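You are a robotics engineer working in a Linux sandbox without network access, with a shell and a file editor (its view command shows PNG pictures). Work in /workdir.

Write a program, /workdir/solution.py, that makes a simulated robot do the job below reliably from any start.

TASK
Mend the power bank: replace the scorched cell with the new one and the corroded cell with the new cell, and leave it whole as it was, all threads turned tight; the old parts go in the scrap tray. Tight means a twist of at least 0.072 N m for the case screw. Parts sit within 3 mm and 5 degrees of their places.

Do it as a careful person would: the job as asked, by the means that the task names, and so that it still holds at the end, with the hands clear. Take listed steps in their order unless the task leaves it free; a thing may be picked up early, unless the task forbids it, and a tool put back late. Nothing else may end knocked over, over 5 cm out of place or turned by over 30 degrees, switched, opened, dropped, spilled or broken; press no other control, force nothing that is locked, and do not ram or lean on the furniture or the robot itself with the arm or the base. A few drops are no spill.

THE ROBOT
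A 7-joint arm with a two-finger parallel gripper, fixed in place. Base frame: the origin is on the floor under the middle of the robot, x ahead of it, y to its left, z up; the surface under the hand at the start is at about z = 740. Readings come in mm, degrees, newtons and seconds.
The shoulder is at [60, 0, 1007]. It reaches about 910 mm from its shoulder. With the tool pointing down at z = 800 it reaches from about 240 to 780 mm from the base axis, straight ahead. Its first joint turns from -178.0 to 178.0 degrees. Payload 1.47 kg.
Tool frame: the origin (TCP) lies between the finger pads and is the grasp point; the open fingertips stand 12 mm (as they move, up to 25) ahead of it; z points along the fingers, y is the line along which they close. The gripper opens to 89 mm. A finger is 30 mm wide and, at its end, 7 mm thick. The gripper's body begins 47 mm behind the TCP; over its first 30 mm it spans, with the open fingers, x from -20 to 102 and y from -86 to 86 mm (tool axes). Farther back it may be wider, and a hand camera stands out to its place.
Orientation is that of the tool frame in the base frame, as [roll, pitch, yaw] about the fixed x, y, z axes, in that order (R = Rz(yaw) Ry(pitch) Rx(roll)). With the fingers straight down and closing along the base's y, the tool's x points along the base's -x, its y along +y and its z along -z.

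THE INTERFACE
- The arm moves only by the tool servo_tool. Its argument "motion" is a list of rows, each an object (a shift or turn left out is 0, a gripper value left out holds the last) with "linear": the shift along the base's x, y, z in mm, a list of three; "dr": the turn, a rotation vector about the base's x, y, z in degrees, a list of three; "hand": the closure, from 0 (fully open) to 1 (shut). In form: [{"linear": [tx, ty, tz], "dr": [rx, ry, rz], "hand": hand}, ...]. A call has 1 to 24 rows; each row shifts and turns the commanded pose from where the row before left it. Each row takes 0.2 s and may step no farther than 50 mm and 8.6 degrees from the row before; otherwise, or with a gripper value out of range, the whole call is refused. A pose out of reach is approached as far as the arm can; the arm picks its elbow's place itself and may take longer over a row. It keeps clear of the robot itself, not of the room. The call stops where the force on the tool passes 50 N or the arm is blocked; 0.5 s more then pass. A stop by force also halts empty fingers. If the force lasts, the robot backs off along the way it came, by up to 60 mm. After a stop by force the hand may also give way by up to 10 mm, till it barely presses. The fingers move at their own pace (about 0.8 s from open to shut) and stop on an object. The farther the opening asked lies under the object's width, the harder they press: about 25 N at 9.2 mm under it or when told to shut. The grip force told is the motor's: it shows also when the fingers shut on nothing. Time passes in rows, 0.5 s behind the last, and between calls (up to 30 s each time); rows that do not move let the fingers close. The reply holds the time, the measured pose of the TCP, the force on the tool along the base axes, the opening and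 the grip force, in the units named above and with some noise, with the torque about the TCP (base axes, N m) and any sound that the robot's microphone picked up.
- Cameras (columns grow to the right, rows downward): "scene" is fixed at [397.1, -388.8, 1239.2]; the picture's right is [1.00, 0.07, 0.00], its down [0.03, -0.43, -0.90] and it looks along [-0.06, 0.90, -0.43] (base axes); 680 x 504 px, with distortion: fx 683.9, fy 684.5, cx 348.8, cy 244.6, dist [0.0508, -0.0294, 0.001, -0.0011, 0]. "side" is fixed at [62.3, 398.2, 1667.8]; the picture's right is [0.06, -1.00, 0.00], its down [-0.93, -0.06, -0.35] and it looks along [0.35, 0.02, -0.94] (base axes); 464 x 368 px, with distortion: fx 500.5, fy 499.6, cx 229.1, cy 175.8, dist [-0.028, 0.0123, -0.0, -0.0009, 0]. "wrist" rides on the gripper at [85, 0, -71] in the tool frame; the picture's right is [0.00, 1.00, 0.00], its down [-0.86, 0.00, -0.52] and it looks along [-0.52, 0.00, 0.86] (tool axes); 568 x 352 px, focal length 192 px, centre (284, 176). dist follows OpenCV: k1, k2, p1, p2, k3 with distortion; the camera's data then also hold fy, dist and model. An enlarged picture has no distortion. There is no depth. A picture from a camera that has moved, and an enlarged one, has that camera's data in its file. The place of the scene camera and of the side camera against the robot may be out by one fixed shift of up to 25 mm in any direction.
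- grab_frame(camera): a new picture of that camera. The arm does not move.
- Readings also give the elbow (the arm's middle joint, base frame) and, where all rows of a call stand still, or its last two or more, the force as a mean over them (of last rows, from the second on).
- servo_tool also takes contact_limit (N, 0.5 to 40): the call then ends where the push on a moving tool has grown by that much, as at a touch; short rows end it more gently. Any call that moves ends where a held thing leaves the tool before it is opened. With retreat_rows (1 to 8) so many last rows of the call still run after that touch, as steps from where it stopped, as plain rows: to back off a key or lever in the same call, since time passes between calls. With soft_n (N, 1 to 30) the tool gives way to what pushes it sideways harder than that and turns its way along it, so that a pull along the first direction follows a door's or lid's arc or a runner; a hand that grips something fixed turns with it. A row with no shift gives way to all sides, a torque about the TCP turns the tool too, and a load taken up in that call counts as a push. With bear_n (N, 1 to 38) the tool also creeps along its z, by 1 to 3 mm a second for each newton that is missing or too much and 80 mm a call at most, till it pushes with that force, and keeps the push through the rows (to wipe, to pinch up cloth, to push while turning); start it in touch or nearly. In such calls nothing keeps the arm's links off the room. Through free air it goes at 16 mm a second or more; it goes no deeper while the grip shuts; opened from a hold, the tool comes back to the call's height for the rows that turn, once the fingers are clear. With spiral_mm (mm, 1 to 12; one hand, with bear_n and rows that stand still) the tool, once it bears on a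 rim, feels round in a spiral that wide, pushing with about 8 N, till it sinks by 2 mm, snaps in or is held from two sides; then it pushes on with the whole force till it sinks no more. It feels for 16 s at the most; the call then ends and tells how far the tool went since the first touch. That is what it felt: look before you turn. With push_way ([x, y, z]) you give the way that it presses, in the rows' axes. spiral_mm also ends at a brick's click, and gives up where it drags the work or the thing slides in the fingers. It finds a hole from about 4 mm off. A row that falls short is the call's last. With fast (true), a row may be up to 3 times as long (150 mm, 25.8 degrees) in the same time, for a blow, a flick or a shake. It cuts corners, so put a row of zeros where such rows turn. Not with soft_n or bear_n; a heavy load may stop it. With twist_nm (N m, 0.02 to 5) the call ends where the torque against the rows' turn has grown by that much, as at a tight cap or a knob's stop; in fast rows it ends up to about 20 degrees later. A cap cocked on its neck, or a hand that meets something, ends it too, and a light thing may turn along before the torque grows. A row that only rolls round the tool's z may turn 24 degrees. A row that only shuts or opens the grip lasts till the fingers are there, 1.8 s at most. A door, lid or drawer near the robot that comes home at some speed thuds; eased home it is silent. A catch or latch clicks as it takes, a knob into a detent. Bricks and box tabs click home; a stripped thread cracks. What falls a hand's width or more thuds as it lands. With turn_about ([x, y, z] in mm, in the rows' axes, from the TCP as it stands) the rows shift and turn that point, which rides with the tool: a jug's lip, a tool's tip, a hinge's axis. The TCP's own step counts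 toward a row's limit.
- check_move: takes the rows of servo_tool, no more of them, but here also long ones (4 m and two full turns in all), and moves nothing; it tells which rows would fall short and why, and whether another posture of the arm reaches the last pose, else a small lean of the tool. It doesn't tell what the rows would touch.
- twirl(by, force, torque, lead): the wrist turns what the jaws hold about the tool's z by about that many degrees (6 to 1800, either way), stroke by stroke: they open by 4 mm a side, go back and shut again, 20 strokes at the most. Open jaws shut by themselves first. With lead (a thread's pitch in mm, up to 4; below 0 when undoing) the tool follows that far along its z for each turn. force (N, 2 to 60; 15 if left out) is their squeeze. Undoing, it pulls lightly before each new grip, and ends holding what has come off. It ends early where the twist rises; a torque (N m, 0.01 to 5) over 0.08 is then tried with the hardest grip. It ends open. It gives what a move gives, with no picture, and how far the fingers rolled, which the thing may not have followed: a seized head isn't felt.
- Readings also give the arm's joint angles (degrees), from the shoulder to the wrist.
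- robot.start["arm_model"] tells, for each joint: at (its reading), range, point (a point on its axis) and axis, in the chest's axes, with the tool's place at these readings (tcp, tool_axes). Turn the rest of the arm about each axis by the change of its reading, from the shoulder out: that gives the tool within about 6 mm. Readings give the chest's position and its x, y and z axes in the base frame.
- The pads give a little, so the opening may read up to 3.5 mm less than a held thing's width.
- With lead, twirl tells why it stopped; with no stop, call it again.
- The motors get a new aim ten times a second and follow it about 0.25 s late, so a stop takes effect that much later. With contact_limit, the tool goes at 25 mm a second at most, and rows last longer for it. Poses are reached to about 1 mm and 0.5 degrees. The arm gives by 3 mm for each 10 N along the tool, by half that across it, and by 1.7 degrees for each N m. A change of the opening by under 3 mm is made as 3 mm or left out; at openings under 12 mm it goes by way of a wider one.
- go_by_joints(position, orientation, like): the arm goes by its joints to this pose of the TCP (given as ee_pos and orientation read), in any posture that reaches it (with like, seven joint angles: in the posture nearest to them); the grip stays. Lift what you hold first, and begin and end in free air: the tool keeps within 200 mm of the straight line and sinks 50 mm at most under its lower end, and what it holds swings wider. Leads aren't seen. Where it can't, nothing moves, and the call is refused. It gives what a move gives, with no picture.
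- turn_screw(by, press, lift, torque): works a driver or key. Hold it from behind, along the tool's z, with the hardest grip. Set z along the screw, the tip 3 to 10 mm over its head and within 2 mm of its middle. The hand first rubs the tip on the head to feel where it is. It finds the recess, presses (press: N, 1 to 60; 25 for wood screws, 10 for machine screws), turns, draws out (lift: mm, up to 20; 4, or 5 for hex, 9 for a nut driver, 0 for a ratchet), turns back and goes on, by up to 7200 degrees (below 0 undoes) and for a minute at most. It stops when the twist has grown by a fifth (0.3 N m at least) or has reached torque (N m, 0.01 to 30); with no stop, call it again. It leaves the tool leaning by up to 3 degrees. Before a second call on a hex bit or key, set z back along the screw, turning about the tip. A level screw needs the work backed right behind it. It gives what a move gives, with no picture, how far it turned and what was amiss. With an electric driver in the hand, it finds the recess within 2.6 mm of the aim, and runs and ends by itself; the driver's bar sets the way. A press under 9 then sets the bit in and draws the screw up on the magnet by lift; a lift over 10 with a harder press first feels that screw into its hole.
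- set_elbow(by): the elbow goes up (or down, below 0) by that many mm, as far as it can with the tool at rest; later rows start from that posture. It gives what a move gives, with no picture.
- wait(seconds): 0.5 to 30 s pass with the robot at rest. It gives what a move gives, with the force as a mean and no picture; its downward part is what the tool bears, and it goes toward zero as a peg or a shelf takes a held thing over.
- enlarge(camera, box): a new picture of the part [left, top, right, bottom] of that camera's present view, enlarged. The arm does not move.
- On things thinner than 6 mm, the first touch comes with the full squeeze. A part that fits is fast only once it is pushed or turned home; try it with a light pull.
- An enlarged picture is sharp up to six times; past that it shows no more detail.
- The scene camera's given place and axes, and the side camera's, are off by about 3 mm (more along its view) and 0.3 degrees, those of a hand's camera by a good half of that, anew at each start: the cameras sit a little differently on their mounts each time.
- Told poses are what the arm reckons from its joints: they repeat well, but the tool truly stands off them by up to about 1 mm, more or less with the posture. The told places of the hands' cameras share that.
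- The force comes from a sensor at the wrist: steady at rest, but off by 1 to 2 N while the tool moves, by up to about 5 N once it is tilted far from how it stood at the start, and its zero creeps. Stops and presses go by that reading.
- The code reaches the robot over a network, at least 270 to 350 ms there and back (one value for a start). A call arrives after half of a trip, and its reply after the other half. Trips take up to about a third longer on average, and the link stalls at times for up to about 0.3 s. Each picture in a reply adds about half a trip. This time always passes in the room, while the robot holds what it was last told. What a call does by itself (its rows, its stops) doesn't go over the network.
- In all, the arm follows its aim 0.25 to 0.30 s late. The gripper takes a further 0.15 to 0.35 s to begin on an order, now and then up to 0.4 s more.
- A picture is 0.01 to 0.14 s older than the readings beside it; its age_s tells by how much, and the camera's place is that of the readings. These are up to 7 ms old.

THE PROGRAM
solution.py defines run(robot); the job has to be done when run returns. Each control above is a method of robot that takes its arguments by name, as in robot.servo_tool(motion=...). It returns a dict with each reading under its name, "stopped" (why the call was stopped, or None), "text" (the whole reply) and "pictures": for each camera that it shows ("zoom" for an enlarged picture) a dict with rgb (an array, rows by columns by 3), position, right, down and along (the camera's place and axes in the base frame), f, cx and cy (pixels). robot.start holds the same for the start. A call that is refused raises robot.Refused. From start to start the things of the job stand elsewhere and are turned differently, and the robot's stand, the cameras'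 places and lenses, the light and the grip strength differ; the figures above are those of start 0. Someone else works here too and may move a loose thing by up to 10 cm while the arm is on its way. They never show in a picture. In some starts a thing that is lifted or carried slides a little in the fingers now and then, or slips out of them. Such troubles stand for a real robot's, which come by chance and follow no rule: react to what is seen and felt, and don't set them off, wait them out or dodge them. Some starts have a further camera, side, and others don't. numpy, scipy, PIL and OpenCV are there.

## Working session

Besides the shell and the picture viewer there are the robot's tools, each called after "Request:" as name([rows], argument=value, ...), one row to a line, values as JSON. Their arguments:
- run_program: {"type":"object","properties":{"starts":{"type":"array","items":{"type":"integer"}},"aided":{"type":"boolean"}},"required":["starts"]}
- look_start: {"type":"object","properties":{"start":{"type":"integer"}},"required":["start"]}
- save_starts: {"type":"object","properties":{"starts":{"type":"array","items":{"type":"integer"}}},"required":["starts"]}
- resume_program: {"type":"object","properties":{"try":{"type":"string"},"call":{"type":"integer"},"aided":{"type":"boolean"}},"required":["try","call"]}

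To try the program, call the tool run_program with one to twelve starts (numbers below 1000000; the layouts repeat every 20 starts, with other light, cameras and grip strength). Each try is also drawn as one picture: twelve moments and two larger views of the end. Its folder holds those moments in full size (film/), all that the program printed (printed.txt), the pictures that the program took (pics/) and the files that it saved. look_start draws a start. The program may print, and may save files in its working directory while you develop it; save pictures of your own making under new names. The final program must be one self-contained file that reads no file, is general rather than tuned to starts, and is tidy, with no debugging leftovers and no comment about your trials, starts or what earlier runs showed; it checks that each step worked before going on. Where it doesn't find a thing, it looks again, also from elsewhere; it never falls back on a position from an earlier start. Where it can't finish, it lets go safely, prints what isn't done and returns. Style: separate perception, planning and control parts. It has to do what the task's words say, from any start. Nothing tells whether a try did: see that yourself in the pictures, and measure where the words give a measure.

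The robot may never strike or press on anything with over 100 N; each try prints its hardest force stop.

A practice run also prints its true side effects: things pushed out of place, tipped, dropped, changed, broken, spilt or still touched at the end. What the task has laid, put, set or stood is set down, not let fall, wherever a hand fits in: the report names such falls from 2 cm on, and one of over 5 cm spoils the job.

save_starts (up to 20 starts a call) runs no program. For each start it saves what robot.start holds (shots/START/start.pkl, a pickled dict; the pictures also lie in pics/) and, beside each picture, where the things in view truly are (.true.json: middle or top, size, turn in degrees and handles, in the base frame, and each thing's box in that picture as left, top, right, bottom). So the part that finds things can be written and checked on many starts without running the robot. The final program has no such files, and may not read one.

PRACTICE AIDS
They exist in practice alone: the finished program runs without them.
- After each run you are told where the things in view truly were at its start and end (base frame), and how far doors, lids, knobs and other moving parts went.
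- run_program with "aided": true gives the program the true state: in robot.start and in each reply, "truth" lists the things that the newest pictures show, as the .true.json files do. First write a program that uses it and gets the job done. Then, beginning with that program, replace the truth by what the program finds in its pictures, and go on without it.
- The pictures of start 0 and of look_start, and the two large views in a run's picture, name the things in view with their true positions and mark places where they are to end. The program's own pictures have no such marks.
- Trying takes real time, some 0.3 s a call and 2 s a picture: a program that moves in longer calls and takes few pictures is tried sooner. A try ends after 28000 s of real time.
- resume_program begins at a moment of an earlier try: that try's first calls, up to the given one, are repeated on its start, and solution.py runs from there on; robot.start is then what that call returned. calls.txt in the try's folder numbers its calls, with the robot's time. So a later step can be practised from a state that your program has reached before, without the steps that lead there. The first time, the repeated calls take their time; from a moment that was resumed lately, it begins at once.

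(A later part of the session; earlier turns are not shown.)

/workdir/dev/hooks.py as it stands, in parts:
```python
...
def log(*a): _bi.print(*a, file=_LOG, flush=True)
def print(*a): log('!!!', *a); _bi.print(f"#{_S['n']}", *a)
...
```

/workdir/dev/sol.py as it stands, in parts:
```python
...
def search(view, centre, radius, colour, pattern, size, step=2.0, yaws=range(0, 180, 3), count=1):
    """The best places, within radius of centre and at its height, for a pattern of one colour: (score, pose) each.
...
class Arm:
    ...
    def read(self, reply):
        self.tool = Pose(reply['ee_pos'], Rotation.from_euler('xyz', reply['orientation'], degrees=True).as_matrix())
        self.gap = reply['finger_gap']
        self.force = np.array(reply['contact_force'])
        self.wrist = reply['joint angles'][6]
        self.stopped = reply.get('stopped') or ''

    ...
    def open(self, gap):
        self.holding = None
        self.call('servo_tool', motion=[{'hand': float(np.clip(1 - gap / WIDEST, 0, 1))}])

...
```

Request:
run_program(starts=[60,61,62,63,64,65,66,67,68,69,70,71])

```text
start 60: the program ran to its end; ended at 2243 s after 944 calls; force stops 0; side effects: none; picture: runs/038_start60/film.png
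truly, at the start (base frame, mm): lower case middle [378.0, 364.0, 789.0], turned -45.0 degrees; circuit board middle [378.0, 364.0, 824.0], turned -45.0 degrees; top cover middle [378.0, 364.0, 808.0], turned -45.0 degrees; cell middle [514.0, 189.0, 776.0], turned -45.0 degrees; cell middle [557.0, 146.0, 776.0], turned -45.0 degrees; case screw middle [336.0, 406.0, 833.0], turned -45.0 degrees; case screw middle [420.0, 322.0, 833.0], turned -45.0 degrees; scrap tray top [215.0, 542.0, 742.0], turned -50.0 degrees; stubby screwdriver middle [578.0, 214.0, 792.0], turned -3.0 degrees; leaflet middle [504.0, 634.0, 873.0], turned -46.0 degrees; scrap tray middle [215.0, 542.0, 755.0], turned -50.0 degrees
truly, at the end (base frame, mm): lower case middle [378.0, 365.0, 789.0], turned -45.0 degrees; circuit board middle [378.0, 365.0, 824.0], turned 135.0 degrees; top cover middle [379.0, 365.0, 808.0], turned -45.0 degrees; cell middle [363.0, 379.0, 782.0], turned 107.0 degrees; cell middle [393.0, 350.0, 782.0], turned -122.0 degrees; case screw middle [336.0, 407.0, 833.0], turned -160.0 degrees; case screw middle [420.0, 322.0, 833.0], turned -169.0 degrees; scorched cell middle [262.0, 411.0, 748.0], turned 165.0 degrees; corroded cell middle [285.0, 362.0, 748.0], turned -45.0 degrees; scrap tray top [213.0, 545.0, 742.0], turned -50.0 degrees; stubby screwdriver middle [495.0, 261.0, 756.0], turned -152.0 degrees; leaflet middle [504.0, 634.0, 873.0], turned -46.0 degrees
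#147 The board: injected drop.
#198 The scorched cell: injected drop.
#225 The scorched cell: the fingers shut to 0 mm, not to 16.
#248 The scorched cell: there is no way to grip it.
#270 The scorched cell: there is no way to grip it.
#292 The scorched cell: there is no way to grip it.
#314 The scorched cell: there is no way to grip it.
#336 The scorched cell: there is no way to grip it.
#358 The scorched cell: there is no way to grip it.
#360 Not done: putting the scorched cell in the tray, as the scorched cell could not be handled.
#373 The new cell: injected drop.
#423 The corroded cell: injected drop.
#445 The corroded cell: there is no way to grip it.
#467 The corroded cell: there is no way to grip it.
#489 The corroded cell: there is no way to grip it.
#511 The corroded cell: there is no way to grip it.
#533 The corroded cell: there is no way to grip it.
#555 The corroded cell: there is no way to grip it.
#577 The corroded cell: there is no way to grip it.
#579 Not done: putting the corroded cell in the tray, as the corroded cell could not be handled.
#593 The new cell: injected drop.
#792 The screwdriver: injected drop.
#820 The screwdriver: there is no way to grip it.
#840 The screwdriver: there is no way to grip it.
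#860 The screwdriver: there is no way to grip it.
#880 The screwdriver: there is no way to grip it.
#900 The screwdriver: there is no way to grip it.
#920 The screwdriver: there is no way to grip it.
#940 The screwdriver: there is no way to grip it.
#942 Stopped: the screwdriver could not be handled. Not done: tightening the screws, the last check.

start 61: the program ran to its end; ended at 1577 s after 658 calls; force stops 0; side effects: none; picture: runs/038_start61/film.png
truly, at the start (base frame, mm): lower case middle [555.0, 329.0, 789.0], turned -45.0 degrees; circuit board middle [555.0, 329.0, 824.0], turned -45.0 degrees; top cover middle [555.0, 329.0, 808.0], turned -45.0 degrees; cell middle [691.0, 153.0, 776.0], turned -45.0 degrees; cell middle [733.0, 111.0, 776.0], turned -45.0 degrees; case screw middle [513.0, 371.0, 833.0], turned -45.0 degrees; case screw middle [597.0, 287.0, 833.0], turned -45.0 degrees; scrap tray top [437.0, 504.0, 742.0], turned -78.0 degrees; scrap tray middle [437.0, 504.0, 755.0], turned -78.0 degrees
truly, at the end (base frame, mm): lower case middle [555.0, 329.0, 789.0], turned -45.0 degrees; circuit board middle [518.0, 282.0, 748.0], turned -44.0 degrees; top cover middle [380.0, 366.0, 768.0], turned -45.0 degrees; cell middle [525.0, 359.0, 782.0], turned -45.0 degrees; cell middle [540.0, 344.0, 782.0], turned 55.0 degrees; cell middle [555.0, 329.0, 782.0], turned -45.0 degrees; cell middle [570.0, 315.0, 782.0], turned -62.0 degrees; cell middle [585.0, 299.0, 782.0], turned -45.0 degrees; case screw middle [337.0, 408.0, 793.0], turned -166.0 degrees; case screw middle [422.0, 324.0, 793.0], turned -166.0 degrees; scorched cell middle [405.0, 526.0, 750.0], turned -80.0 degrees; corroded cell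 middle [414.0, 482.0, 750.0], turned -80.0 degrees; scrap tray top [411.0, 505.0, 742.0], turned -80.0 degrees; stubby screwdriver middle [754.0, 178.0, 792.0], turned -3.0 degrees; scrap tray middle [411.0, 505.0, 755.0], turned -80.0 degrees; leaflet middle [797.0, 518.0, 873.0], turned -52.0 degrees
#169 The scorched cell: injected drop.
#227 The scorched cell: it does not go into its place.
#279 The new cell: injected drop.
#397 The corroded cell: injected drop.
#448 The new cell: injected drop.
#500 The board: injected drop.
#522 The board: there is no way to grip it.
#544 The board: there is no way to grip it.
#566 The board: there is no way to grip it.
#588 The board: there is no way to grip it.
#610 The board: there is no way to grip it.
#632 The board: there is no way to grip it.
#654 The board: there is no way to grip it.
#656 Stopped: the board could not be handled. Not done: closing the case, tightening the screws, the last check.

start 62: the program ran to its end; ended at 688 s after 290 calls; force stops 0; side effects: none; picture: runs/038_start62/film.png
truly, at the start (base frame, mm): lower case middle [378.0, 293.0, 789.0], turned -45.0 degrees; circuit board middle [378.0, 293.0, 824.0], turned -45.0 degrees; top cover middle [378.0, 293.0, 808.0], turned -45.0 degrees; cell middle [514.0, 118.0, 776.0], turned -45.0 degrees; cell middle [557.0, 76.0, 776.0], turned -45.0 degrees; case screw middle [336.0, 335.0, 833.0], turned -45.0 degrees; case screw middle [420.0, 251.0, 833.0], turned -45.0 degrees; scrap tray top [246.0, 516.0, 742.0], turned -57.0 degrees; scrap tray middle [246.0, 516.0, 755.0], turned -57.0 degrees
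truly, at the end (base frame, mm): lower case middle [378.0, 293.0, 789.0], turned -45.0 degrees; circuit board middle [345.0, 260.0, 748.0], turned -45.0 degrees; top cover middle [207.0, 339.0, 768.0], turned -45.0 degrees; cell middle [348.0, 323.0, 782.0], turned -45.0 degrees; cell middle [514.0, 118.0, 776.0], turned -45.0 degrees; cell middle [378.0, 293.0, 782.0], turned -45.0 degrees; cell middle [557.0, 76.0, 776.0], turned -45.0 degrees; cell middle [408.0, 264.0, 782.0], turned -45.0 degrees; case screw middle [165.0, 381.0, 793.0], turned -165.0 degrees; case screw middle [249.0, 297.0, 793.0], turned -178.0 degrees; scorched cell middle [363.0, 308.0, 782.0], turned -45.0 degrees; corroded cell middle [393.0, 279.0, 782.0], turned -45.0 degrees; scrap tray top [246.0, 516.0, 742.0], turned -57.0 degrees; stubby screwdriver middle [578.0, 143.0, 792.0], turned -3.0 degrees; leaflet middle [606.0, 507.0, 873.0], turned -25.0 degrees; scrap tray middle [246.0, 516.0, 755.0], turned -57.0 degrees
#146 The board: injected drop.
#166 The board: there is no way to grip it.
#186 The board: there is no way to grip it.
#206 The board: there is no way to grip it.
#226 The board: there is no way to grip it.
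#246 The board: there is no way to grip it.
#266 The board: there is no way to grip it.
#286 The board: there is no way to grip it.
#288 Stopped: the board could not be handled. Not done: opening the case, replacing the scorched cell, replacing the corroded cell, closing the case, tightening the screws, the last check.

start 63: the program ran to its end; ended at 1380 s after 567 calls; force stops 0; side effects: none; picture: runs/038_start63/film.png
truly, at the start (base frame, mm): lower case middle [520.0, 223.0, 789.0], turned -45.0 degrees; circuit board middle [520.0, 223.0, 824.0], turned -45.0 degrees; top cover middle [520.0, 223.0, 808.0], turned -45.0 degrees; cell middle [655.0, 47.0, 776.0], turned -45.0 degrees; cell middle [698.0, 5.0, 776.0], turned -45.0 degrees; case screw middle [478.0, 265.0, 833.0], turned -45.0 degrees; case screw middle [562.0, 181.0, 833.0], turned -45.0 degrees; scrap tray top [361.0, 444.0, 742.0], turned -57.0 degrees; scrap tray middle [361.0, 444.0, 755.0], turned -57.0 degrees
truly, at the end (base frame, mm): lower case middle [520.0, 222.0, 789.0], turned -45.0 degrees; circuit board middle [463.0, 171.0, 747.0], turned -45.0 degrees; top cover middle [352.0, 266.0, 768.0], turned -46.0 degrees; cell middle [490.0, 252.0, 782.0], turned -45.0 degrees; cell middle [505.0, 237.0, 782.0], turned 176.0 degrees; cell middle [520.0, 222.0, 782.0], turned -45.0 degrees; cell middle [535.0, 207.0, 782.0], turned 134.0 degrees; cell middle [550.0, 193.0, 782.0], turned -45.0 degrees; case screw middle [311.0, 309.0, 793.0], turned -168.0 degrees; case screw middle [393.0, 223.0, 793.0], turned -165.0 degrees; corroded cell middle [426.0, 254.0, 748.0], turned -159.0 degrees; scrap tray top [361.0, 444.0, 742.0], turned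 -57.0 degrees; stubby screwdriver middle [719.0, 72.0, 792.0], turned -3.0 degrees; leaflet middle [735.0, 413.0, 873.0], turned -35.0 degrees
#176 The scorched cell: injected drop.
#237 The new cell: injected drop.
#292 The corroded cell: injected drop.
#314 The corroded cell: there is no way to grip it.
#336 The corroded cell: there is no way to grip it.
#358 The corroded cell: there is no way to grip it.
#380 The corroded cell: there is no way to grip it.
#402 The corroded cell: there is no way to grip it.
#424 The corroded cell: there is no way to grip it.
#446 The corroded cell: there is no way to grip it.
#448 Not done: putting the corroded cell in the tray, as the corroded cell could not be handled.
#463 The new cell: injected drop.
#518 The board: injected drop.
#565 Stopped: the board is not to be found. Not done: closing the case, tightening the screws, the last check.

start 64: the program ran to its end; ended at 708 s after 301 calls; force stops 0; side effects: none; picture: runs/038_start64/film.png
truly, at the start (base frame, mm): lower case middle [520.0, 293.0, 789.0], turned -45.0 degrees; circuit board middle [520.0, 293.0, 824.0], turned -45.0 degrees; top cover middle [520.0, 293.0, 808.0], turned -45.0 degrees; cell middle [656.0, 118.0, 776.0], turned -45.0 degrees; cell middle [698.0, 76.0, 776.0], turned -45.0 degrees; case screw middle [478.0, 335.0, 833.0], turned -45.0 degrees; case screw middle [562.0, 251.0, 833.0], turned -45.0 degrees; scrap tray top [272.0, 503.0, 742.0], turned -16.0 degrees; stubby screwdriver middle [719.0, 143.0, 792.0], turned -3.0 degrees
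truly, at the end (base frame, mm): lower case middle [519.0, 293.0, 789.0], turned -45.0 degrees; circuit board middle [458.0, 244.0, 747.0], turned -76.0 degrees; top cover middle [351.0, 337.0, 768.0], turned -45.0 degrees; cell middle [489.0, 323.0, 782.0], turned -45.0 degrees; cell middle [656.0, 118.0, 776.0], turned -45.0 degrees; cell middle [519.0, 293.0, 782.0], turned -45.0 degrees; cell middle [698.0, 76.0, 776.0], turned -45.0 degrees; cell middle [549.0, 264.0, 782.0], turned -45.0 degrees; case screw middle [309.0, 379.0, 793.0], turned -163.0 degrees; case screw middle [393.0, 294.0, 793.0], turned -166.0 degrees; scorched cell middle [504.0, 308.0, 782.0], turned -45.0 degrees; corroded cell middle [534.0, 278.0, 782.0], turned -45.0 degrees; scrap tray top [272.0, 503.0, 742.0], turned -16.0 degrees; stubby screwdriver middle [719.0, 143.0, 792.0], turned -3.0 degrees; leaflet middle [711.0, 459.0, 873.0], turned -54.0 degrees; scrap tray middle [272.0, 503.0, 755.0], turned -16.0 degrees
#148 The board: injected drop.
#177 The board: there is no way to grip it.
#197 The board: there is no way to grip it.
#217 The board: there is no way to grip it.
#237 The board: there is no way to grip it.
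#257 The board: there is no way to grip it.
#277 The board: there is no way to grip it.
#297 The board: there is no way to grip it.
#299 Stopped: the board could not be handled. Not done: opening the case, replacing the scorched cell, replacing the corroded cell, closing the case, tightening the screws, the last check.

start 65: the program ran to its end; ended at 2134 s after 904 calls; force stops 0; side effects: none; picture: runs/038_start65/film.png
truly, at the start (base frame, mm): lower case middle [449.0, 223.0, 789.0], turned -45.0 degrees; circuit board middle [449.0, 223.0, 824.0], turned -45.0 degrees; top cover middle [449.0, 223.0, 808.0], turned -45.0 degrees; cell middle [585.0, 47.0, 776.0], turned -45.0 degrees; cell middle [627.0, 5.0, 776.0], turned -45.0 degrees; case screw middle [407.0, 265.0, 833.0], turned -45.0 degrees; case screw middle [491.0, 181.0, 833.0], turned -45.0 degrees; scrap tray top [277.0, 476.0, 742.0], turned -65.0 degrees; stubby screwdriver middle [648.0, 72.0, 792.0], turned -3.0 degrees
truly, at the end (base frame, mm): lower case middle [449.0, 222.0, 789.0], turned -45.0 degrees; circuit board middle [449.0, 222.0, 824.0], turned -45.0 degrees; top cover middle [450.0, 222.0, 808.0], turned -45.0 degrees; cell middle [435.0, 237.0, 782.0], turned 67.0 degrees; cell middle [464.0, 207.0, 782.0], turned -25.0 degrees; case screw middle [407.0, 264.0, 833.0], turned -170.0 degrees; case screw middle [491.0, 180.0, 833.0], turned -160.0 degrees; scorched cell middle [360.0, 218.0, 748.0], turned -45.0 degrees; corroded cell middle [268.0, 498.0, 774.0], turned -44.0 degrees; scrap tray top [277.0, 476.0, 742.0], turned -65.0 degrees; stubby screwdriver middle [418.0, 145.0, 756.0], turned 151.0 degrees; leaflet middle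 [666.0, 482.0, 873.0], turned -37.0 degrees; scrap tray middle [277.0, 476.0, 755.0], turned -65.0 degrees
#145 The board: injected drop.
#196 The scorched cell: injected drop.
#218 The scorched cell: there is no way to grip it.
#240 The scorched cell: there is no way to grip it.
#262 The scorched cell: there is no way to grip it.
#284 The scorched cell: there is no way to grip it.
#306 The scorched cell: there is no way to grip it.
#328 The scorched cell: there is no way to grip it.
#350 The scorched cell: there is no way to grip it.
#352 Not done: putting the scorched cell in the tray, as the scorched cell could not be handled.
#366 The new cell: injected drop.
#416 The corroded cell: injected drop.
#466 The new cell: injected drop.
#739 The screwdriver: injected drop.
#780 The screwdriver: there is no way to grip it.
#800 The screwdriver: there is no way to grip it.
#820 The screwdriver: there is no way to grip it.
#840 The screwdriver: there is no way to grip it.
#860 The screwdriver: there is no way to grip it.
#880 The screwdriver: there is no way to grip it.
#900 The screwdriver: there is no way to grip it.
#902 Stopped: the screwdriver could not be handled. Not done: tightening the screws, the last check.

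start 66: the program ran to its end; ended at 1690 s after 742 calls; force stops 0; side effects: pb bad3 on the floor; picture: runs/038_start66/film.png
truly, at the start (base frame, mm): lower case middle [484.0, 258.0, 789.0], turned -45.0 degrees; circuit board middle [484.0, 258.0, 824.0], turned -45.0 degrees; top cover middle [484.0, 258.0, 808.0], turned -45.0 degrees; cell middle [620.0, 83.0, 776.0], turned -45.0 degrees; cell middle [663.0, 40.0, 776.0], turned -45.0 degrees; case screw middle [442.0, 300.0, 833.0], turned -45.0 degrees; case screw middle [526.0, 216.0, 833.0], turned -45.0 degrees; scrap tray top [297.0, 389.0, 742.0], turned -63.0 degrees; scrap tray middle [297.0, 389.0, 755.0], turned -63.0 degrees; leaflet middle [700.0, 422.0, 873.0], turned -33.0 degrees; stubby screwdriver middle [684.0, 107.0, 792.0], turned -3.0 degrees
truly, at the end (base frame, mm): lower case middle [484.0, 258.0, 789.0], turned -45.0 degrees; circuit board middle [639.0, -40.0, 748.0], turned -45.0 degrees; top cover middle [506.0, 63.0, 768.0], turned -33.0 degrees; cell middle [469.0, 273.0, 782.0], turned -63.0 degrees; cell middle [499.0, 243.0, 782.0], turned -58.0 degrees; case screw middle [455.0, 96.0, 793.0], turned -168.0 degrees; case screw middle [556.0, 31.0, 793.0], turned -140.0 degrees; scorched cell middle [337.0, 359.0, 774.0], turned -45.0 degrees; scrap tray top [297.0, 389.0, 742.0], turned -63.0 degrees; stubby screwdriver middle [684.0, 107.0, 792.0], turned -3.0 degrees
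#147 The board: injected drop.
#200 The scorched cell: injected drop.
#232 The new cell: injected drop.
solution.py:1954: RuntimeWarning: invalid value encountered in arcsin
  return f"{np.round(q.p, 2)} y{q.yaw:.1f} t{np.round(np.degrees(np.arcsin(up[:2])), 1)}"
#350 The corroded cell: injected drop.
#397 Not done: putting the corroded cell in the tray, as the corroded cell is not to be found.
#412 The new cell: injected drop.
#532 The board: the fingers shut to 0 mm, not to 14.
#564 The board: the fingers shut to 0 mm, not to 14.
#589 The board: there is no way to grip it.
#618 The board: the fingers shut to 0 mm, not to 14.
#650 The board: the fingers shut to 0 mm, not to 14.
#675 The board: there is no way to grip it.
#706 The board: the fingers shut to 0 mm, not to 14.
#738 The board: the fingers shut to 0 mm, not to 14.
#740 Stopped: the board could not be handled. Not done: closing the case, tightening the screws, the last check.

start 67: the program ran to its end; ended at 1020 s after 429 calls; force stops 0; side effects: none; picture: runs/038_start67/film.png
truly, at the start (base frame, mm): lower case middle [449.0, 223.0, 789.0], turned -45.0 degrees; circuit board middle [449.0, 223.0, 824.0], turned -45.0 degrees; top cover middle [449.0, 223.0, 808.0], turned -45.0 degrees; cell middle [585.0, 47.0, 776.0], turned -45.0 degrees; cell middle [627.0, 5.0, 776.0], turned -45.0 degrees; case screw middle [407.0, 265.0, 833.0], turned -45.0 degrees; case screw middle [491.0, 181.0, 833.0], turned -45.0 degrees; scrap tray top [284.0, 467.0, 742.0], turned -81.0 degrees; stubby screwdriver middle [648.0, 72.0, 792.0], turned -3.0 degrees; leaflet middle [589.0, 504.0, 873.0], turned -39.0 degrees; scrap tray middle [284.0, 467.0, 755.0], turned -81.0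 degrees
truly, at the end (base frame, mm): lower case middle [449.0, 223.0, 789.0], turned -45.0 degrees; circuit board middle [479.0, 43.0, 748.0], turned -45.0 degrees; top cover middle [279.0, 268.0, 768.0], turned -45.0 degrees; cell middle [419.0, 253.0, 782.0], turned -45.0 degrees; cell middle [434.0, 238.0, 782.0], turned 99.0 degrees; cell middle [449.0, 223.0, 782.0], turned -45.0 degrees; cell middle [627.0, 5.0, 776.0], turned -45.0 degrees; cell middle [479.0, 193.0, 782.0], turned -45.0 degrees; case screw middle [236.0, 310.0, 793.0], turned -167.0 degrees; case screw middle [320.0, 226.0, 793.0], turned -158.0 degrees; scorched cell middle [278.0, 489.0, 750.0], turned -81.0 degrees; corroded cell middle [464.0, 208.0, 782.0], turned -45.0 degrees; scrap tray top [284.0, 467.0, 742.0], turned -81.0 degrees; stubby screwdriver middle [648.0, 72.0, 792.0], turned -3.0 degrees; leaflet middle [589.0, 504.0, 873.0], turned -39.0 degrees; scrap tray middle [284.0, 467.0, 755.0], turned -81.0 degrees
#147 The board: injected drop.
#198 The scorched cell: injected drop.
#231 The scorched cell: the tray is gone.
#285 The new cell: injected drop.
#335 The corroded cell: injected drop.
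#419 Not done: putting the corroded cell in the tray, as the corroded cell is not to be found.
#427 Stopped: the cells in the case seem to be ['good', 'good', 'good', 'corroded', 'good']. Not done: replacing the corroded cell, closing the case, tightening the screws, the last check.

start 68: the program ran to its end; ended at 702 s after 291 calls; force stops 0; side effects: none; picture: runs/038_start68/film.png
truly, at the start (base frame, mm): lower case middle [520.0, 223.0, 789.0], turned -45.0 degrees; circuit board middle [520.0, 223.0, 824.0], turned -45.0 degrees; top cover middle [520.0, 223.0, 808.0], turned -45.0 degrees; cell middle [655.0, 47.0, 776.0], turned -45.0 degrees; cell middle [698.0, 5.0, 776.0], turned -45.0 degrees; case screw middle [478.0, 265.0, 833.0], turned -45.0 degrees; case screw middle [562.0, 181.0, 833.0], turned -45.0 degrees; scrap tray top [358.0, 298.0, 742.0], turned -69.0 degrees; scrap tray middle [358.0, 298.0, 755.0], turned -69.0 degrees
truly, at the end (base frame, mm): lower case middle [519.0, 223.0, 789.0], turned -45.0 degrees; circuit board middle [463.0, 186.0, 748.0], turned -46.0 degrees; top cover middle [549.0, 42.0, 768.0], turned -45.0 degrees; cell middle [490.0, 253.0, 782.0], turned -45.0 degrees; cell middle [655.0, 47.0, 776.0], turned -45.0 degrees; cell middle [519.0, 223.0, 782.0], turned -45.0 degrees; cell middle [698.0, 5.0, 776.0], turned -45.0 degrees; cell middle [549.0, 193.0, 782.0], turned -45.0 degrees; case screw middle [507.0, 84.0, 793.0], turned -166.0 degrees; case screw middle [591.0, 0.0, 793.0], turned -165.0 degrees; scorched cell middle [505.0, 238.0, 782.0], turned -45.0 degrees; corroded cell middle [534.0, 208.0, 782.0], turned -45.0 degrees; scrap tray top [358.0,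 298.0, 742.0], turned -69.0 degrees; scrap tray middle [358.0, 298.0, 755.0], turned -69.0 degrees; stubby screwdriver middle [719.0, 72.0, 792.0], turned -3.0 degrees; leaflet middle [789.0, 385.0, 873.0], turned -41.0 degrees
#147 The board: injected drop.
#167 The board: there is no way to grip it.
#187 The board: there is no way to grip it.
#207 The board: there is no way to grip it.
#227 The board: there is no way to grip it.
#247 The board: there is no way to grip it.
#267 The board: there is no way to grip it.
#287 The board: there is no way to grip it.
#289 Stopped: the board could not be handled. Not done: opening the case, replacing the scorched cell, replacing the corroded cell, closing the case, tightening the screws, the last check.

start 69: the program ran to its end; ended at 688 s after 297 calls; force stops 0; side effects: none; picture: runs/038_start69/film.png
truly, at the start (base frame, mm): lower case middle [378.0, 293.0, 789.0], turned -45.0 degrees; circuit board middle [378.0, 293.0, 824.0], turned -45.0 degrees; top cover middle [378.0, 293.0, 808.0], turned -45.0 degrees; cell middle [514.0, 118.0, 776.0], turned -45.0 degrees; cell middle [557.0, 76.0, 776.0], turned -45.0 degrees; case screw middle [336.0, 335.0, 833.0], turned -45.0 degrees; case screw middle [420.0, 251.0, 833.0], turned -45.0 degrees; scrap tray top [171.0, 437.0, 742.0], turned -54.0 degrees; stubby screwdriver middle [578.0, 143.0, 792.0], turned -3.0 degrees
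truly, at the end (base frame, mm): lower case middle [378.0, 293.0, 789.0], turned -45.0 degrees; circuit board middle [336.0, 250.0, 748.0], turned -45.0 degrees; top cover middle [411.0, 109.0, 768.0], turned -45.0 degrees; cell middle [348.0, 323.0, 782.0], turned -45.0 degrees; cell middle [514.0, 118.0, 776.0], turned -45.0 degrees; cell middle [378.0, 293.0, 782.0], turned -45.0 degrees; cell middle [557.0, 76.0, 776.0], turned -45.0 degrees; cell middle [408.0, 264.0, 782.0], turned -45.0 degrees; case screw middle [369.0, 151.0, 793.0], turned -163.0 degrees; case screw middle [453.0, 68.0, 793.0], turned -166.0 degrees; scorched cell middle [363.0, 308.0, 782.0], turned -45.0 degrees; corroded cell middle [393.0, 278.0, 782.0], turned -45.0 degrees; scrap tray top [171.0, 437.0, 742.0], turned -54.0 degrees; stubby screwdriver middle [578.0, 143.0, 792.0], turned -3.0 degrees; scrap tray middle [171.0, 437.0, 755.0], turned -54.0 degrees; leaflet middle [575.0, 559.0, 873.0], turned -61.0 degrees
#153 The board: injected drop.
#173 The board: there is no way to grip it.
#193 The board: there is no way to grip it.
#213 The board: there is no way to grip it.
#233 The board: there is no way to grip it.
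#253 The board: there is no way to grip it.
#273 The board: there is no way to grip it.
#293 The board: there is no way to grip it.
#295 Stopped: the board could not be handled. Not done: opening the case, replacing the scorched cell, replacing the corroded cell, closing the case, tightening the screws, the last check.

start 70: the program ran to its end; ended at 1326 s after 558 calls; force stops 0; side effects: none; picture: runs/038_start70/film.png
truly, at the start (base frame, mm): lower case middle [414.0, 399.0, 789.0], turned -45.0 degrees; circuit board middle [414.0, 399.0, 824.0], turned -45.0 degrees; top cover middle [414.0, 399.0, 808.0], turned -45.0 degrees; cell middle [549.0, 224.0, 776.0], turned -45.0 degrees; cell middle [592.0, 182.0, 776.0], turned -45.0 degrees; case screw middle [372.0, 442.0, 833.0], turned -45.0 degrees; case screw middle [456.0, 357.0, 833.0], turned -45.0 degrees; scrap tray top [331.0, 709.0, 742.0], turned -76.0 degrees; stubby screwdriver middle [613.0, 249.0, 792.0], turned -3.0 degrees
truly, at the end (base frame, mm): lower case middle [413.0, 399.0, 789.0], turned -45.0 degrees; circuit board middle [444.0, 216.0, 748.0], turned -45.0 degrees; top cover middle [244.0, 446.0, 768.0], turned -45.0 degrees; cell middle [383.0, 429.0, 782.0], turned -45.0 degrees; cell middle [398.0, 414.0, 782.0], turned 165.0 degrees; cell middle [319.0, 597.0, 748.0], turned -129.0 degrees; cell middle [428.0, 385.0, 782.0], turned 75.0 degrees; cell middle [443.0, 370.0, 782.0], turned -45.0 degrees; case screw middle [202.0, 488.0, 793.0], turned -160.0 degrees; case screw middle [287.0, 404.0, 793.0], turned -168.0 degrees; scorched cell middle [334.0, 686.0, 774.0], turned -162.0 degrees; corroded cell middle [314.0, 665.0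, 774.0], turned -70.0 degrees; scrap tray top [331.0, 709.0, 742.0], turned -76.0 degrees; stubby screwdriver middle [613.0, 249.0, 792.0], turned -3.0 degrees; leaflet middle [641.0, 562.0, 873.0], turned -48.0 degrees; scrap tray middle [331.0, 709.0, 755.0], turned -76.0 degrees
#174 The scorched cell: injected drop.
#233 The new cell: injected drop.
#390 The new cell: there is no way to grip it.
#475 The corroded cell: injected drop.
#509 The new cell: injected drop.
#556 Stopped: the cells in the case seem to be ['good', 'good', None, 'good', 'good']. Not done: closing the case, tightening the screws, the last check.

start 71: the program ran to its end; ended at 2346 s after 986 calls; force stops 0; side effects: none; picture: runs/038_start71/film.png
truly, at the start (base frame, mm): lower case middle [378.0, 293.0, 789.0], turned -45.0 degrees; circuit board middle [378.0, 293.0, 824.0], turned -45.0 degrees; top cover middle [378.0, 293.0, 808.0], turned -45.0 degrees; cell middle [514.0, 118.0, 776.0], turned -45.0 degrees; cell middle [557.0, 76.0, 776.0], turned -45.0 degrees; case screw middle [336.0, 335.0, 833.0], turned -45.0 degrees; case screw middle [420.0, 251.0, 833.0], turned -45.0 degrees; scrap tray top [282.0, 452.0, 742.0], turned -11.0 degrees; stubby screwdriver middle [578.0, 143.0, 792.0], turned -3.0 degrees
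truly, at the end (base frame, mm): lower case middle [378.0, 293.0, 789.0], turned -45.0 degrees; circuit board middle [377.0, 293.0, 824.0], turned 135.0 degrees; top cover middle [378.0, 293.0, 808.0], turned -45.0 degrees; cell middle [362.0, 308.0, 782.0], turned 146.0 degrees; cell middle [393.0, 278.0, 782.0], turned -123.0 degrees; case screw middle [336.0, 336.0, 833.0], turned -155.0 degrees; case screw middle [420.0, 251.0, 833.0], turned -166.0 degrees; scorched cell middle [260.0, 456.0, 763.0], turned -36.0 degrees; corroded cell middle [311.0, 386.0, 748.0], turned -87.0 degrees; scrap tray top [288.0, 468.0, 742.0], turned -11.0 degrees; stubby screwdriver middle [410.0, 80.0, 756.0], turned 171.0 degrees; scrap tray middle [288.0, 468.0, 755.0], turned -11.0 degrees; leaflet middle [590.0, 459.0, 873.0], turned -37.0 degrees
#151 The board: injected drop.
#202 The scorched cell: injected drop.
#253 The new cell: injected drop.
solution.py:1954: RuntimeWarning: invalid value encountered in arcsin
  return f"{np.round(q.p, 2)} y{q.yaw:.1f} t{np.round(np.degrees(np.arcsin(up[:2])), 1)}"
#411 The new cell: there is no way to grip it.
#466 The corroded cell: injected drop.
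#488 The corroded cell: there is no way to grip it.
#510 The corroded cell: there is no way to grip it.
#532 The corroded cell: there is no way to grip it.
#554 The corroded cell: there is no way to grip it.
#576 The corroded cell: there is no way to grip it.
#598 The corroded cell: there is no way to grip it.
#627 The corroded cell: the fingers shut to 0 mm, not to 16.
#629 Not done: putting the corroded cell in the tray, as the corroded cell could not be handled.
#645 The new cell: injected drop.
#691 The board: it is not where it was.
#865 The screwdriver: injected drop.
#921 The screwdriver: nothing bears it.
#984 Stopped: the screwdriver is not to be found. Not done: tightening the screws, the last check.
```

```bash
cd /workdir && cat > dev/drops.py <<'E'
import sys,re,glob,os
# summary of each injected drop / setback
for d in sorted(glob.glob('/workdir/runs/'+sys.argv[1]+'*')):
    L=open(d+'/log.txt').read().split('\n'); print('==',os.path.basename(d)); last=None; pic=''
    for l in L:
        m=re.search(r'pic (v\d+)',l)
        if m: pic=m[1]
        s=None
        if l.startswith('DROP'): s=l
        elif l.startswith('!!!') and 'injected' not in l: s=l[:90]
        elif l.startswith('  > fallen'): s=re.sub(r'\[[\d., ]*\]$','',l)[:120]; 
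        if s:
            s=re.sub(r' +',' ',s); key=s[:14]
            if 'no way' in s: 
                if last=='noway': continue
                last='noway'
            elif 'fallen' in s and last=='noway': continue
            else: last=None
            print('  ',pic,s)
E
python3 dev/drops.py 038
```

```text
== 038_start60
   v014 DROP board 18 27 [ 62.99 -87.36 15.01] y-0.0 t[ 0. -0.]
   v022  > fallen ('[ 53.14 -85.18 1.33] y-179.8 t[0.2 0.6]', [356.0, 266.0, 749.0], [0.0, 0.01, 1.0]) 
   v028 DROP scorched cell 14 26 [-126.44 -32.21 42.01] y-0.0 t[-0. 0.]
   v036  > fallen ('[-108.8 -26.96 8.31] y139.2 t[-49.9 40.1]', [280.0, 454.0, 749.0], [-0.76, 0.64, 0.01]) 
   v037 !!! The scorched cell: the fingers shut to 0 mm, not to 16.
   v045  > fallen ('[-131.49 -21.43 8.42] y117.3 t[-30.2 59.8]', [262.0, 411.0, 748.0], [0.5, -0.86, -0.01]) 
   v046 !!! The scorched cell: there is no way to grip it.
   v091 !!! Not done: putting the scorched cell in the tray, as the scorched cell could not be han
   v094 DROP new cell 13 22 [ 79.72 -45.82 42. ] y-37.8 t[-0. -0.]
   v102  > fallen ('[ 73.42 -43.48 0.01] y-0.0 t[ 0. -0.]', [400.0, 281.0, 773.0], [0.0, -0.0, 1.0]) 
   v108 DROP corroded cell 13 29 [-67.19 -35.5 42.01] y0.1 t[0. 0.1]
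   v116  > fallen ('[-64.85 -99.02 8.01] y89.7 t[ 0.2 89.3]', [286.0, 363.0, 748.0], [0.0, 1.0, 0.01]) 
   v117 !!! The corroded cell: there is no way to grip it.
   v171 !!! Not done: putting the corroded cell in the tray, as the corroded cell could not be han
   v174 DROP new cell 23 52 [171.48 -40.77 42. ] y-156.9 t[-0. 0.]
   v182  > fallen None 
   v186  > fallen ('[168.01 -39.81 3.56] y-5.5 t[25.9 -3.8]', [478.0, 205.0, 773.0], [0.44, -0.07, 0.9]) 
   v203 DROP screwdriver 13 38 [183.13 -23.04 58.26] y122.6 t[-3.6 2.1]
   v211  > fallen ('[140.87 -34.08 6.79] y78.0 t[18.1 69.9]', [496.0, 262.0, 754.0], [0.31, 0.94, 0.15]) 
   v211 !!! The screwdriver: there is no way to grip it.
   v259 !!! Stopped: the screwdriver could not be handled. Not done: tightening the screws, the la
== 038_start61
   v020 DROP scorched cell 6 26 [-20.82 -15.78 52.2 ] y0.3 t[-0. -0.]
   v028  > fallen ('[-20.71 -73.42 6.21] y88.6 t[ 0.5 52.5]', [507.0, 309.0, 765.0], [0.01, 0.79, 0.61]) 
   v036 !!! The scorched cell: it does not go into its place.
   v044  > fallen ('[-330.54 -110.15 8.47] y-129.6 t[-32.6 -57.4]', [275.0, 491.0, 748.0], [0.54, 0.84, -0.0]) 
   v049 DROP new cell 23 52 [119.41 -40.63 42.01] y-156.8 t[ 0. -0.1]
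   v057  > fallen ('[121.33 -39.9 8.66] y-151.4 t[-62. -28.]', [582.0, 224.0, 748.0], [-0.88, -0.47, 0.0]) 
   v067  > fallen ('[ -27.95 -100.23 8.96] y178.5 t[-89.7 0.3]', [487.0, 254.0, 748.0], [1.0, -0.01, -0.0]) 
   v076  > fallen ('[ 4.99 -98.37 0.02] y0.0 t[0. 0.]', [489.0, 255.0, 772.0], [0.0, 0.0, 1.0]) 
   v081 DROP corroded cell 7 25 [ 20.59 -31.1 52.24] y0.1 t[0. 0.1]
   v089  > fallen ('[ 22.22 -100.41 8.86] y97.1 t[-0.3 89.7]', [523.0, 265.0, 748.0], [-0.0, 1.0, 0.0]) 
   v094 DROP new cell 46 52 [ 39.83 -55.81 41.99] y-19.9 t[ 0. -0.]
   v102  > fallen ('[ 36.29 -55.53 0.01] y0.0 t[0. 0.]', [541.0, 264.0, 772.0], [0.0, 0.0, 1.0]) 
   v109 DROP board 13 16 [ 6.67 -60.13 42.02] y0.0 t[0. 0.]
   v117  > fallen ('[ 6.51 -59.9 1.22] y1.3 t[-0.1 0.2]', [517.0, 282.0, 748.0], [-0.0, 0.0, 1.0]) 
   v118 !!! The board: there is no way to grip it.
   v172 !!! Stopped: the board could not be handled. Not done: closing the case, tightening the sc
== 038_start62
   v014 DROP board 11 27 [ 0.17 -50.18 48.04] y0.3 t[0. 0.]
   v022  > fallen ('[ 0.35 -47.74 0.01] y-179.5 t[0. 0.]', [345.0, 259.0, 747.0], [0.0, 0.0, 1.0]) 
   v022 !!! The board: there is no way to grip it.
   v070 !!! Stopped: the board could not be handled. Not done: opening the case, replacing the sco
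== 038_start63
   v020 DROP scorched cell 18 28 [-182.94 -2.21 42.01] y0.2 t[ 0. -0.1]
   v028  > fallen None 
   v032  > fallen ('[-178.73 -6.63 1.31] y140.5 t[ 0.2 -0.1]', [389.0, 344.0, 773.0], [0.0, -0.0, 1.0]) 
   v038 DROP new cell 41 52 [ 23.1 -52.66 42.01] y-49.4 t[-0. 0.]
   v046  > fallen ('[ 22.95 -51.79 0.01] y-0.0 t[-0. -0.]', [500.0, 170.0, 772.0], [-0.0, -0.0, 1.0]) 
   v053 DROP corroded cell 16 28 [-114.84 -34.76 42. ] y0.5 t[-0.1 0. ]
   v061  > fallen ('[-120.34 -31.72 9.04] y-116.5 t[-65.9 24.1]', [424.0, 255.0, 749.0], [0.91, -0.41, -0.0]) 
   v062 !!! The corroded cell: there is no way to grip it.
   v116 !!! Not done: putting the corroded cell in the tray, as the corroded cell could not be han
   v119 DROP new cell 16 52 [210.68 -36.12 42.01] y161.6 t[0. 0.1]
   v127  > fallen ('[212.89 -35.18 29.79] y-110.0 t[ 0. -0.1]', [646.0, 48.0, 802.0], [0.0, -0.0, 1.0]) 
   v135 DROP board 5 11 [ -0.41 -35.41 80.01] y0.2 t[-0. 0.]
   v143  > fallen None 
   v155 !!! Stopped: the board is not to be found. Not done: closing the case, tightening the scre
== 038_start64
   v014 DROP board 7 27 [ 0.08 -35.52 80. ] y0.3 t[0. 0.]
   v022  > fallen None 
   v026  > fallen ('[-11.27 -83.66 11.56] y148.7 t[-26.8 -47.9]', [446.0, 241.0, 754.0], [-0.45, -0.74, 0.5]) 
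   v026 !!! The board: there is no way to grip it.
   v074 !!! Stopped: the board could not be handled. Not done: opening the case, replacing the sco
== 038_start65
   v014 DROP board 4 28 [ -0.26 -16.29 104.21] y-0.2 t[0.2 0. ]
   v022  > fallen ('[ -8.55 -146.06 0.02] y-7.7 t[-0. 0.]', [340.0, 127.0, 747.0], [-0.0, 0.0, 1.0]) 
   v029 DROP scorched cell 9 31 [-49. -35.9 42.01] y-0.0 t[-0.1 0. ]
   v037  > fallen ('[-59.32 -33.93 8.66] y85.1 t[-0.3 89.7]', [361.0, 219.0, 748.0], [0.0, -1.0, -0.0]) 
   v038 !!! The scorched cell: there is no way to grip it.
   v092 !!! Not done: putting the scorched cell in the tray, as the scorched cell could not be han
   v095 DROP new cell 21 51 [128.82 -39.57 41.99] y-168.0 t[0. 0.]
   v103  > fallen ('[118.56 -40.31 0.01] y0.0 t[-0. -0.]', [504.0, 111.0, 772.0], [-0.0, -0.0, 1.0]) 
   v109 DROP corroded cell 17 34 [-125.87 -30.22 42.01] y-0.1 t[0. 0.1]
   v117  > fallen ('[-130.04 -27.94 0.01] y0.0 t[0. 0.]', [338.0, 296.0, 772.0], [0.0, 0.0, 1.0]) 
   v123 DROP new cell 17 52 [206.07 -36.4 41.99] y167.4 t[0. 0.]
   v131  > fallen ('[209.49 -36.06 89.86] y-129.0 t[-0.1 -0.3]', [572.0, 50.0, 797.0], [0.0, 0.01, -1.0]) 
   v142  > fallen ('[ 311.74 -108.09 8.16] y10.0 t[89.2 0.8]', [569.0, -51.0, 748.0], [-1.0, -0.01, -0.0]) 
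   v151  > fallen ('[ 349.58 -106.69 0.01] y0.0 t[-0. -0.]', [620.0, -100.0, 772.0], [-0.0, -0.0, 1.0]) 
   v168 DROP screwdriver 30 38 [ 0.97 -42.84 92.01] y-180.0 t[-0. -0.]
   v176  > fallen None 
   v180  > fallen ('[-12.53 -88.72 8.05] y11.4 t[72.9 15.3]', [419.0, 146.0, 754.0], [0.96, 0.26, 0.13]) 
   v180 !!! The screwdriver: there is no way to grip it.
   v228 !!! Stopped: the screwdriver could not be handled. Not done: tightening the screws, the la
== 038_start66
   v014 DROP board 1 40 [ 0.2 -0.42 96.91] y0.2 t[-0. 0.]
   v022  > fallen ('[-0.11 0.22 77.02] y-0.1 t[-0. -0.4]', [484.0, 258.0, 825.0], [-0.0, -0.01, 1.0]) 
   v029 DROP scorched cell 18 25 [-181.46 -33.56 41.99] y-0.0 t[-0. 0.]
   v037  > fallen ('[-175.6 -32.6 67.44] y-28.4 t[-0.1 0. ]', [337.0, 359.0, 775.0], [0.0, -0.0, -1.0]) 
   v039 DROP new cell 17 51 [150.62 -35.96 42. ] y168.1 t[ 0. -0.]
   v047  > fallen ('[164.46 -20.45 8.89] y-60.7 t[ 17. -73.]', [601.0, 156.0, 749.0], [-0.29, 0.96, -0.0]) 
   v057  > fallen ('[-115.88 -94.35 8.51] y63.7 t[90. -0.]', [358.0, 250.0, 749.0], [1.0, -0.0, 0.0]) 
   v066  > fallen ('[-84.49 -94.79 0.01] y0.0 t[ 0. -0.]', [357.0, 251.0, 773.0], [0.0, -0.0, 1.0]) 
   v071 DROP corroded cell 10 29 [-20.97 -40.06 44.67] y-0.1 t[-0. 0.]
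   v079  > fallen None 
   v091 !!! Not done: putting the corroded cell in the tray, as the corroded cell is not to be fou
   v094 DROP new cell 42 52 [ 63.47 -53.65 42.01] y-43.7 t[-0. 0.]
   v102  > fallen ('[ 70.4 -44.92 9.01] y82.3 t[-23.3 66.7]', [490.0, 146.0, 749.0], [0.4, -0.92, -0.0]) 
   v112  > fallen ('[-72.21 -87.43 8.83] y-136.2 t[-45.8 -44.2]', [339.0, 248.0, 749.0], [-0.72, -0.7, 0.0]) 
   v121  > fallen ('[ -98.26 -100.57 0.01] y0.0 t[0. 0.]', [343.0, 256.0, 773.0], [0.0, 0.0, 1.0]) 
   v127 !!! The board: the fingers shut to 0 mm, not to 14.
   v135  > fallen ('[ 319.81 -100.91 0.01] y0.0 t[-0. 0.]', [639.0, -40.0, 748.0], [-0.0, 0.0, 1.0]) 
   v137 !!! The board: the fingers shut to 0 mm, not to 14.
   v145  > fallen ('[ 319.84 -100.74 1.34] y0.0 t[0.2 2.3]', [639.0, -39.0, 749.0], [0.0, 0.04, 1.0]) 
   v146 !!! The board: there is no way to grip it.
   v155 !!! The board: the fingers shut to 0 mm, not to 14.
   v163  > fallen ('[ 319.81 -100.14 0.01] y-0.1 t[-0. 0.]', [639.0, -39.0, 748.0], [-0.0, 0.0, 1.0]) 
   v165 !!! The board: the fingers shut to 0 mm, not to 14.
   v173  > fallen ('[ 319.92 -100.18 0.01] y-0.1 t[-0. 0.]', [639.0, -39.0, 748.0], [-0.0, 0.0, 1.0]) 
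   v174 !!! The board: there is no way to grip it.
   v184 !!! The board: the fingers shut to 0 mm, not to 14.
   v192  > fallen ('[ 319.94 -100.22 0.01] y179.9 t[0. 0.]', [639.0, -39.0, 748.0], [0.0, 0.0, 1.0]) 
   v194 !!! The board: the fingers shut to 0 mm, not to 14.
   v194 !!! Stopped: the board could not be handled. Not done: closing the case, tightening the sc
== 038_start67
   v014 DROP board 19 26 [ 78.76 -88.99 14.22] y0.1 t[ 0.1 -0. ]
   v022  > fallen ('[ 75.58 -88.51 0.71] y-1.0 t[-0. -0.1]', [440.0, 107.0, 749.0], [-0.0, -0.0, 1.0]) 
   v029 DROP scorched cell 8 30 [-28.49 -35.12 42.01] y0.2 t[ 0. -0.1]
   v037  > fallen ('[ -25.34 -101.12 8.48] y89.9 t[ 0.1 89.9]', [383.0, 193.0, 749.0], [0.0, 1.0, 0.0]) 
   v040 !!! The scorched cell: the tray is gone.
   v048  > fallen ('[ -15.8 -119.16 7.83] y50.3 t[36.5 53.5]', [386.0, 155.0, 749.0], [0.59, 0.8, 0.01]) 
   v053 DROP new cell 28 52 [ 92.93 -44.12 42.02] y-126.9 t[-0. 0.]
   v061  > fallen ('[ 91.94 -43.48 -0.01] y0.0 t[ 0. -0.]', [483.0, 127.0, 773.0], [0.0, -0.0, 1.0]) 
   v067 DROP corroded cell 5 30 [21.19 -0.21 52.03] y0.2 t[ 0.1 -0. ]
   v075  > fallen None 
   v079  > fallen None 
   v083  > fallen None 
   v091  > fallen None 
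   v099  > fallen None 
   v103 !!! Not done: putting the corroded cell in the tray, as the corroded cell is not to be fou
   v106 !!! Stopped: the cells in the case seem to be ['good', 'good', 'good', 'corroded', 'good']
== 038_start68
   v014 DROP board 13 38 [-15.18 -66.47 42.01] y-0.1 t[0. 0.1]
   v022  > fallen ('[-14.15 -66.1 1.25] y178.8 t[-0.1 -1.6]', [463.0, 186.0, 749.0], [-0.0, -0.03, 1.0]) 
   v022 !!! The board: there is no way to grip it.
   v070 !!! Stopped: the board could not be handled. Not done: opening the case, replacing the sco
== 038_start69
   v014 DROP board 12 22 [ 0.02 -58.51 35.21] y0.1 t[0. 0.]
   v022  > fallen ('[ 0.72 -61.32 0.02] y179.8 t[0. 0.]', [336.0, 249.0, 748.0], [0.0, 0.0, 1.0]) 
   v022 !!! The board: there is no way to grip it.
   v070 !!! Stopped: the board could not be handled. Not done: opening the case, replacing the sco
== 038_start70
   v020 DROP scorched cell 18 36 [-146.62 2.19 42.01] y-18.1 t[-0. -0.]
   v028  > fallen None 
   v032  > fallen ('[-145.63 -3.33 0.01] y0.0 t[-0. -0.]', [308.0, 500.0, 773.0], [-0.0, -0.0, 1.0]) 
   v038 DROP new cell 9 22 [142.53 -38.37 42. ] y-60.9 t[ 0. -0.]
   v046  > fallen ('[140.87 -41.11 8.55] y-44.6 t[ 45.4 -44.6]', [485.0, 239.0, 749.0], [0.71, -0.7, 0.0]) 
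   v056  > fallen ('[397.45 12.14 8.43] y134.4 t[-45.1 44.9]', [704.0, 96.0, 748.0], [0.71, -0.71, -0.0]) 
   v065  > fallen ('[420.61 -9.72 61.43] y-80.5 t[-0. -0.]', [705.0, 96.0, 769.0], [0.0, 0.0, -1.0]) 
   v074  > fallen ('[ 367.8 -105.6 8.96] y179.7 t[-89.7 0.2]', [577.0, 89.0, 749.0], [-1.0, 0.0, 0.0]) 
   v083  > fallen ('[395.21 9.59 8.94] y-18.7 t[ 45.1 -44.9]', [701.0, 96.0, 749.0], [0.71, -0.71, 0.0]) 
   v083 !!! The new cell: there is no way to grip it.
   v106 DROP corroded cell 30 38 [-245.27 113.99 42.01] y-25.1 t[ 0. -0.]
   v114  > fallen ('[-257.64 117.98 3.73] y36.8 t[ 0. -0.]', [314.0, 665.0, 776.0], [0.0, -0.0, 1.0]) 
   v116 DROP new cell 28 52 [142.99 -44.25 42. ] y-127.0 t[-0. 0.]
   v124  > fallen ('[144.06 -43.11 0.01] y0.0 t[-0. -0.]', [485.0, 268.0, 773.0], [-0.0, -0.0, 1.0]) 
   v131 !!! Stopped: the cells in the case seem to be ['good', 'good', None, 'good', 'good']. Not 
== 038_start71
   v014 DROP board 20 27 [ 91.91 -95.33 14.59] y0.2 t[ 0. -0.]
   v022  > fallen ('[ 89.96 -95.24 1.22] y-0.2 t[ 0.1 -0.5]', [375.0, 163.0, 749.0], [0.0, -0.01, 1.0]) 
   v029 DROP scorched cell 1 23 [-21.8 -0.38 31.01] y0.2 t[ 0.2 -0.1]
   v043 DROP new cell 25 52 [108.39 -42.66 42.01] y-145.1 t[-0. 0.]
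   v051  > fallen ('[111.94 -42.18 8.15] y-3.4 t[88.3 -1.7]', [451.0, 161.0, 749.0], [1.0, -0.03, 0.0]) 
   v061  > fallen ('[390.55 10.09 8.37] y-38.9 t[ 45.3 -44.7]', [662.0, -8.0, 749.0], [0.71, -0.7, 0.0]) 
   v070  > fallen ('[413.73 -11. 61.05] y109.9 t[-0.1 0.1]', [664.0, -7.0, 769.0], [0.0, -0.0, -1.0]) 
   v079  > fallen ('[ 371.68 -109. 8.45] y179.6 t[-89.7 0.2]', [542.0, -23.0, 749.0], [-1.0, 0.0, 0.0]) 
   v088  > fallen ('[381.84 -72.22 0.01] y-0.0 t[-0. 0.]', [598.0, -27.0, 773.0], [-0.0, 0.0, 1.0]) 
   v088 !!! The new cell: there is no way to grip it.
   v103 DROP corroded cell 18 25 [-128.96 -7.93 42.01] y0.1 t[0.1 0. ]
   v111  > fallen ('[-135.8 -6.93 7.18] y46.1 t[43.2 46.3]', [310.0, 386.0, 751.0], [0.68, 0.72, 0.09]) 
   v112 !!! The corroded cell: there is no way to grip it.
   v166 !!! The corroded cell: the fingers shut to 0 mm, not to 16.
   v166 !!! Not done: putting the corroded cell in the tray, as the corroded cell could not be han
   v169 DROP new cell 4 23 [280.14 -28.88 42. ] y89.9 t[-0. 0.]
   v184 !!! The board: it is not where it was.
   v192  > fallen ('[ 71.21 -83.45 0.02] y179.7 t[-0. 0.]', [370.0, 184.0, 748.0], [-0.0, 0.0, 1.0]) 
   v205 DROP screwdriver 27 38 [ -0.72 -53.92 68.01] y-179.9 t[-0. -0.]
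   v213  > fallen None 
   v217  > fallen ('[-23.77 -94.74 7.77] y-41.8 t[ 49.2 -39.9]', [299.0, 196.0, 754.0], [0.76, -0.64, 0.13]) 
   v218 !!! The screwdriver: nothing bears it.
   v226  > fallen None 
   v230  > fallen None 
   v246  > fallen None 
   v246 !!! Stopped: the screwdriver is not to be found. Not done: tightening the screws, the last
```

```bash
cd /workdir && grep -H "> held" runs/038_*/log.txt | python3 -c "
import sys,re
for l in sys.stdin:
    m=re.search(r'moved ([\d.]+)',l)
    if not m or float(m[1])>2.5: print(re.sub(r' +',' ',l.strip())[5:150])
"; grep -c "grasp" runs/038_*/log.txt | tr '\n' ' '; grep -l "left the tool\|slipped" runs/0*/log.txt
```

```text
038_start65/log.txt: > held ('[ 242.02 -106.89 34. ] y-179.8 t[-79.4 0.1]', 'moved 11.7') [0.88, 0.89, 0.93]
038_start65/log.txt: > held ('[ 246.63 -106.83 16.59] y1.7 t[84.4 -0.3]', 'moved 5.0') [0.99, 0.99, 1.0]
038_start66/log.txt: > held ('[ 319.79 -101.44 11.02] y0.0 t[0.5 0. ]', 'moved 4.4') [0.93, 0.93, 0.94]
038_start66/log.txt: > held ('[-68.58 -79.48 19.78] y43.5 t[45. 44.5]', 'moved 9.3') [0.87, 0.88, 0.9]
038_start70/log.txt: > held ('[ 299.22 -110.66 27.01] y-173.8 t[-86.6 0. ]', 'moved 5.8') [0.91, 0.92, 0.99]
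038_start70/log.txt: > held ('[397.04 11.63 17.06] y133.1 t[ 45. -44.7]', 'moved 5.6') [0.9, 0.91, 0.96]
038_start71/log.txt: > held ('[ 303.44 -107.91 24.11] y167.9 t[-89.7 0.3]', 'moved 3.6') [0.99, 0.99, 1.0]
038_start71/log.txt: > held ('[129.64 -98.91 13.67] y82.3 t[ -0.6 -49.6]', 'moved 4.0') [0.99, 0.99, 0.99]
runs/038_start60/log.txt:13 runs/038_start61/log.txt:14 runs/038_start62/log.txt:2 runs/038_start63/log.txt:10 runs/038_start64/log.txt:2 runs/038_start65/log.txt:15 runs/038_start66/log.txt:19 runs/038_start67/log.txt:9 runs/038_start68/log.txt:2 runs/038_start69/log.txt:2 runs/038_start70/log.txt:14 runs/038_start71/log.txt:19 runs/014_start14/log.txt
runs/014_start17/log.txt
runs/018_start0/log.txt
runs/018_start1/log.txt
runs/018_start14/log.txt
runs/018_start3/log.txt
runs/019_start3/log.txt
runs/021_start4/log.txt
runs/022_start30/log.txt
runs/022_start32/log.txt
runs/028_start50/log.txt
runs/028_start54/log.txt
```

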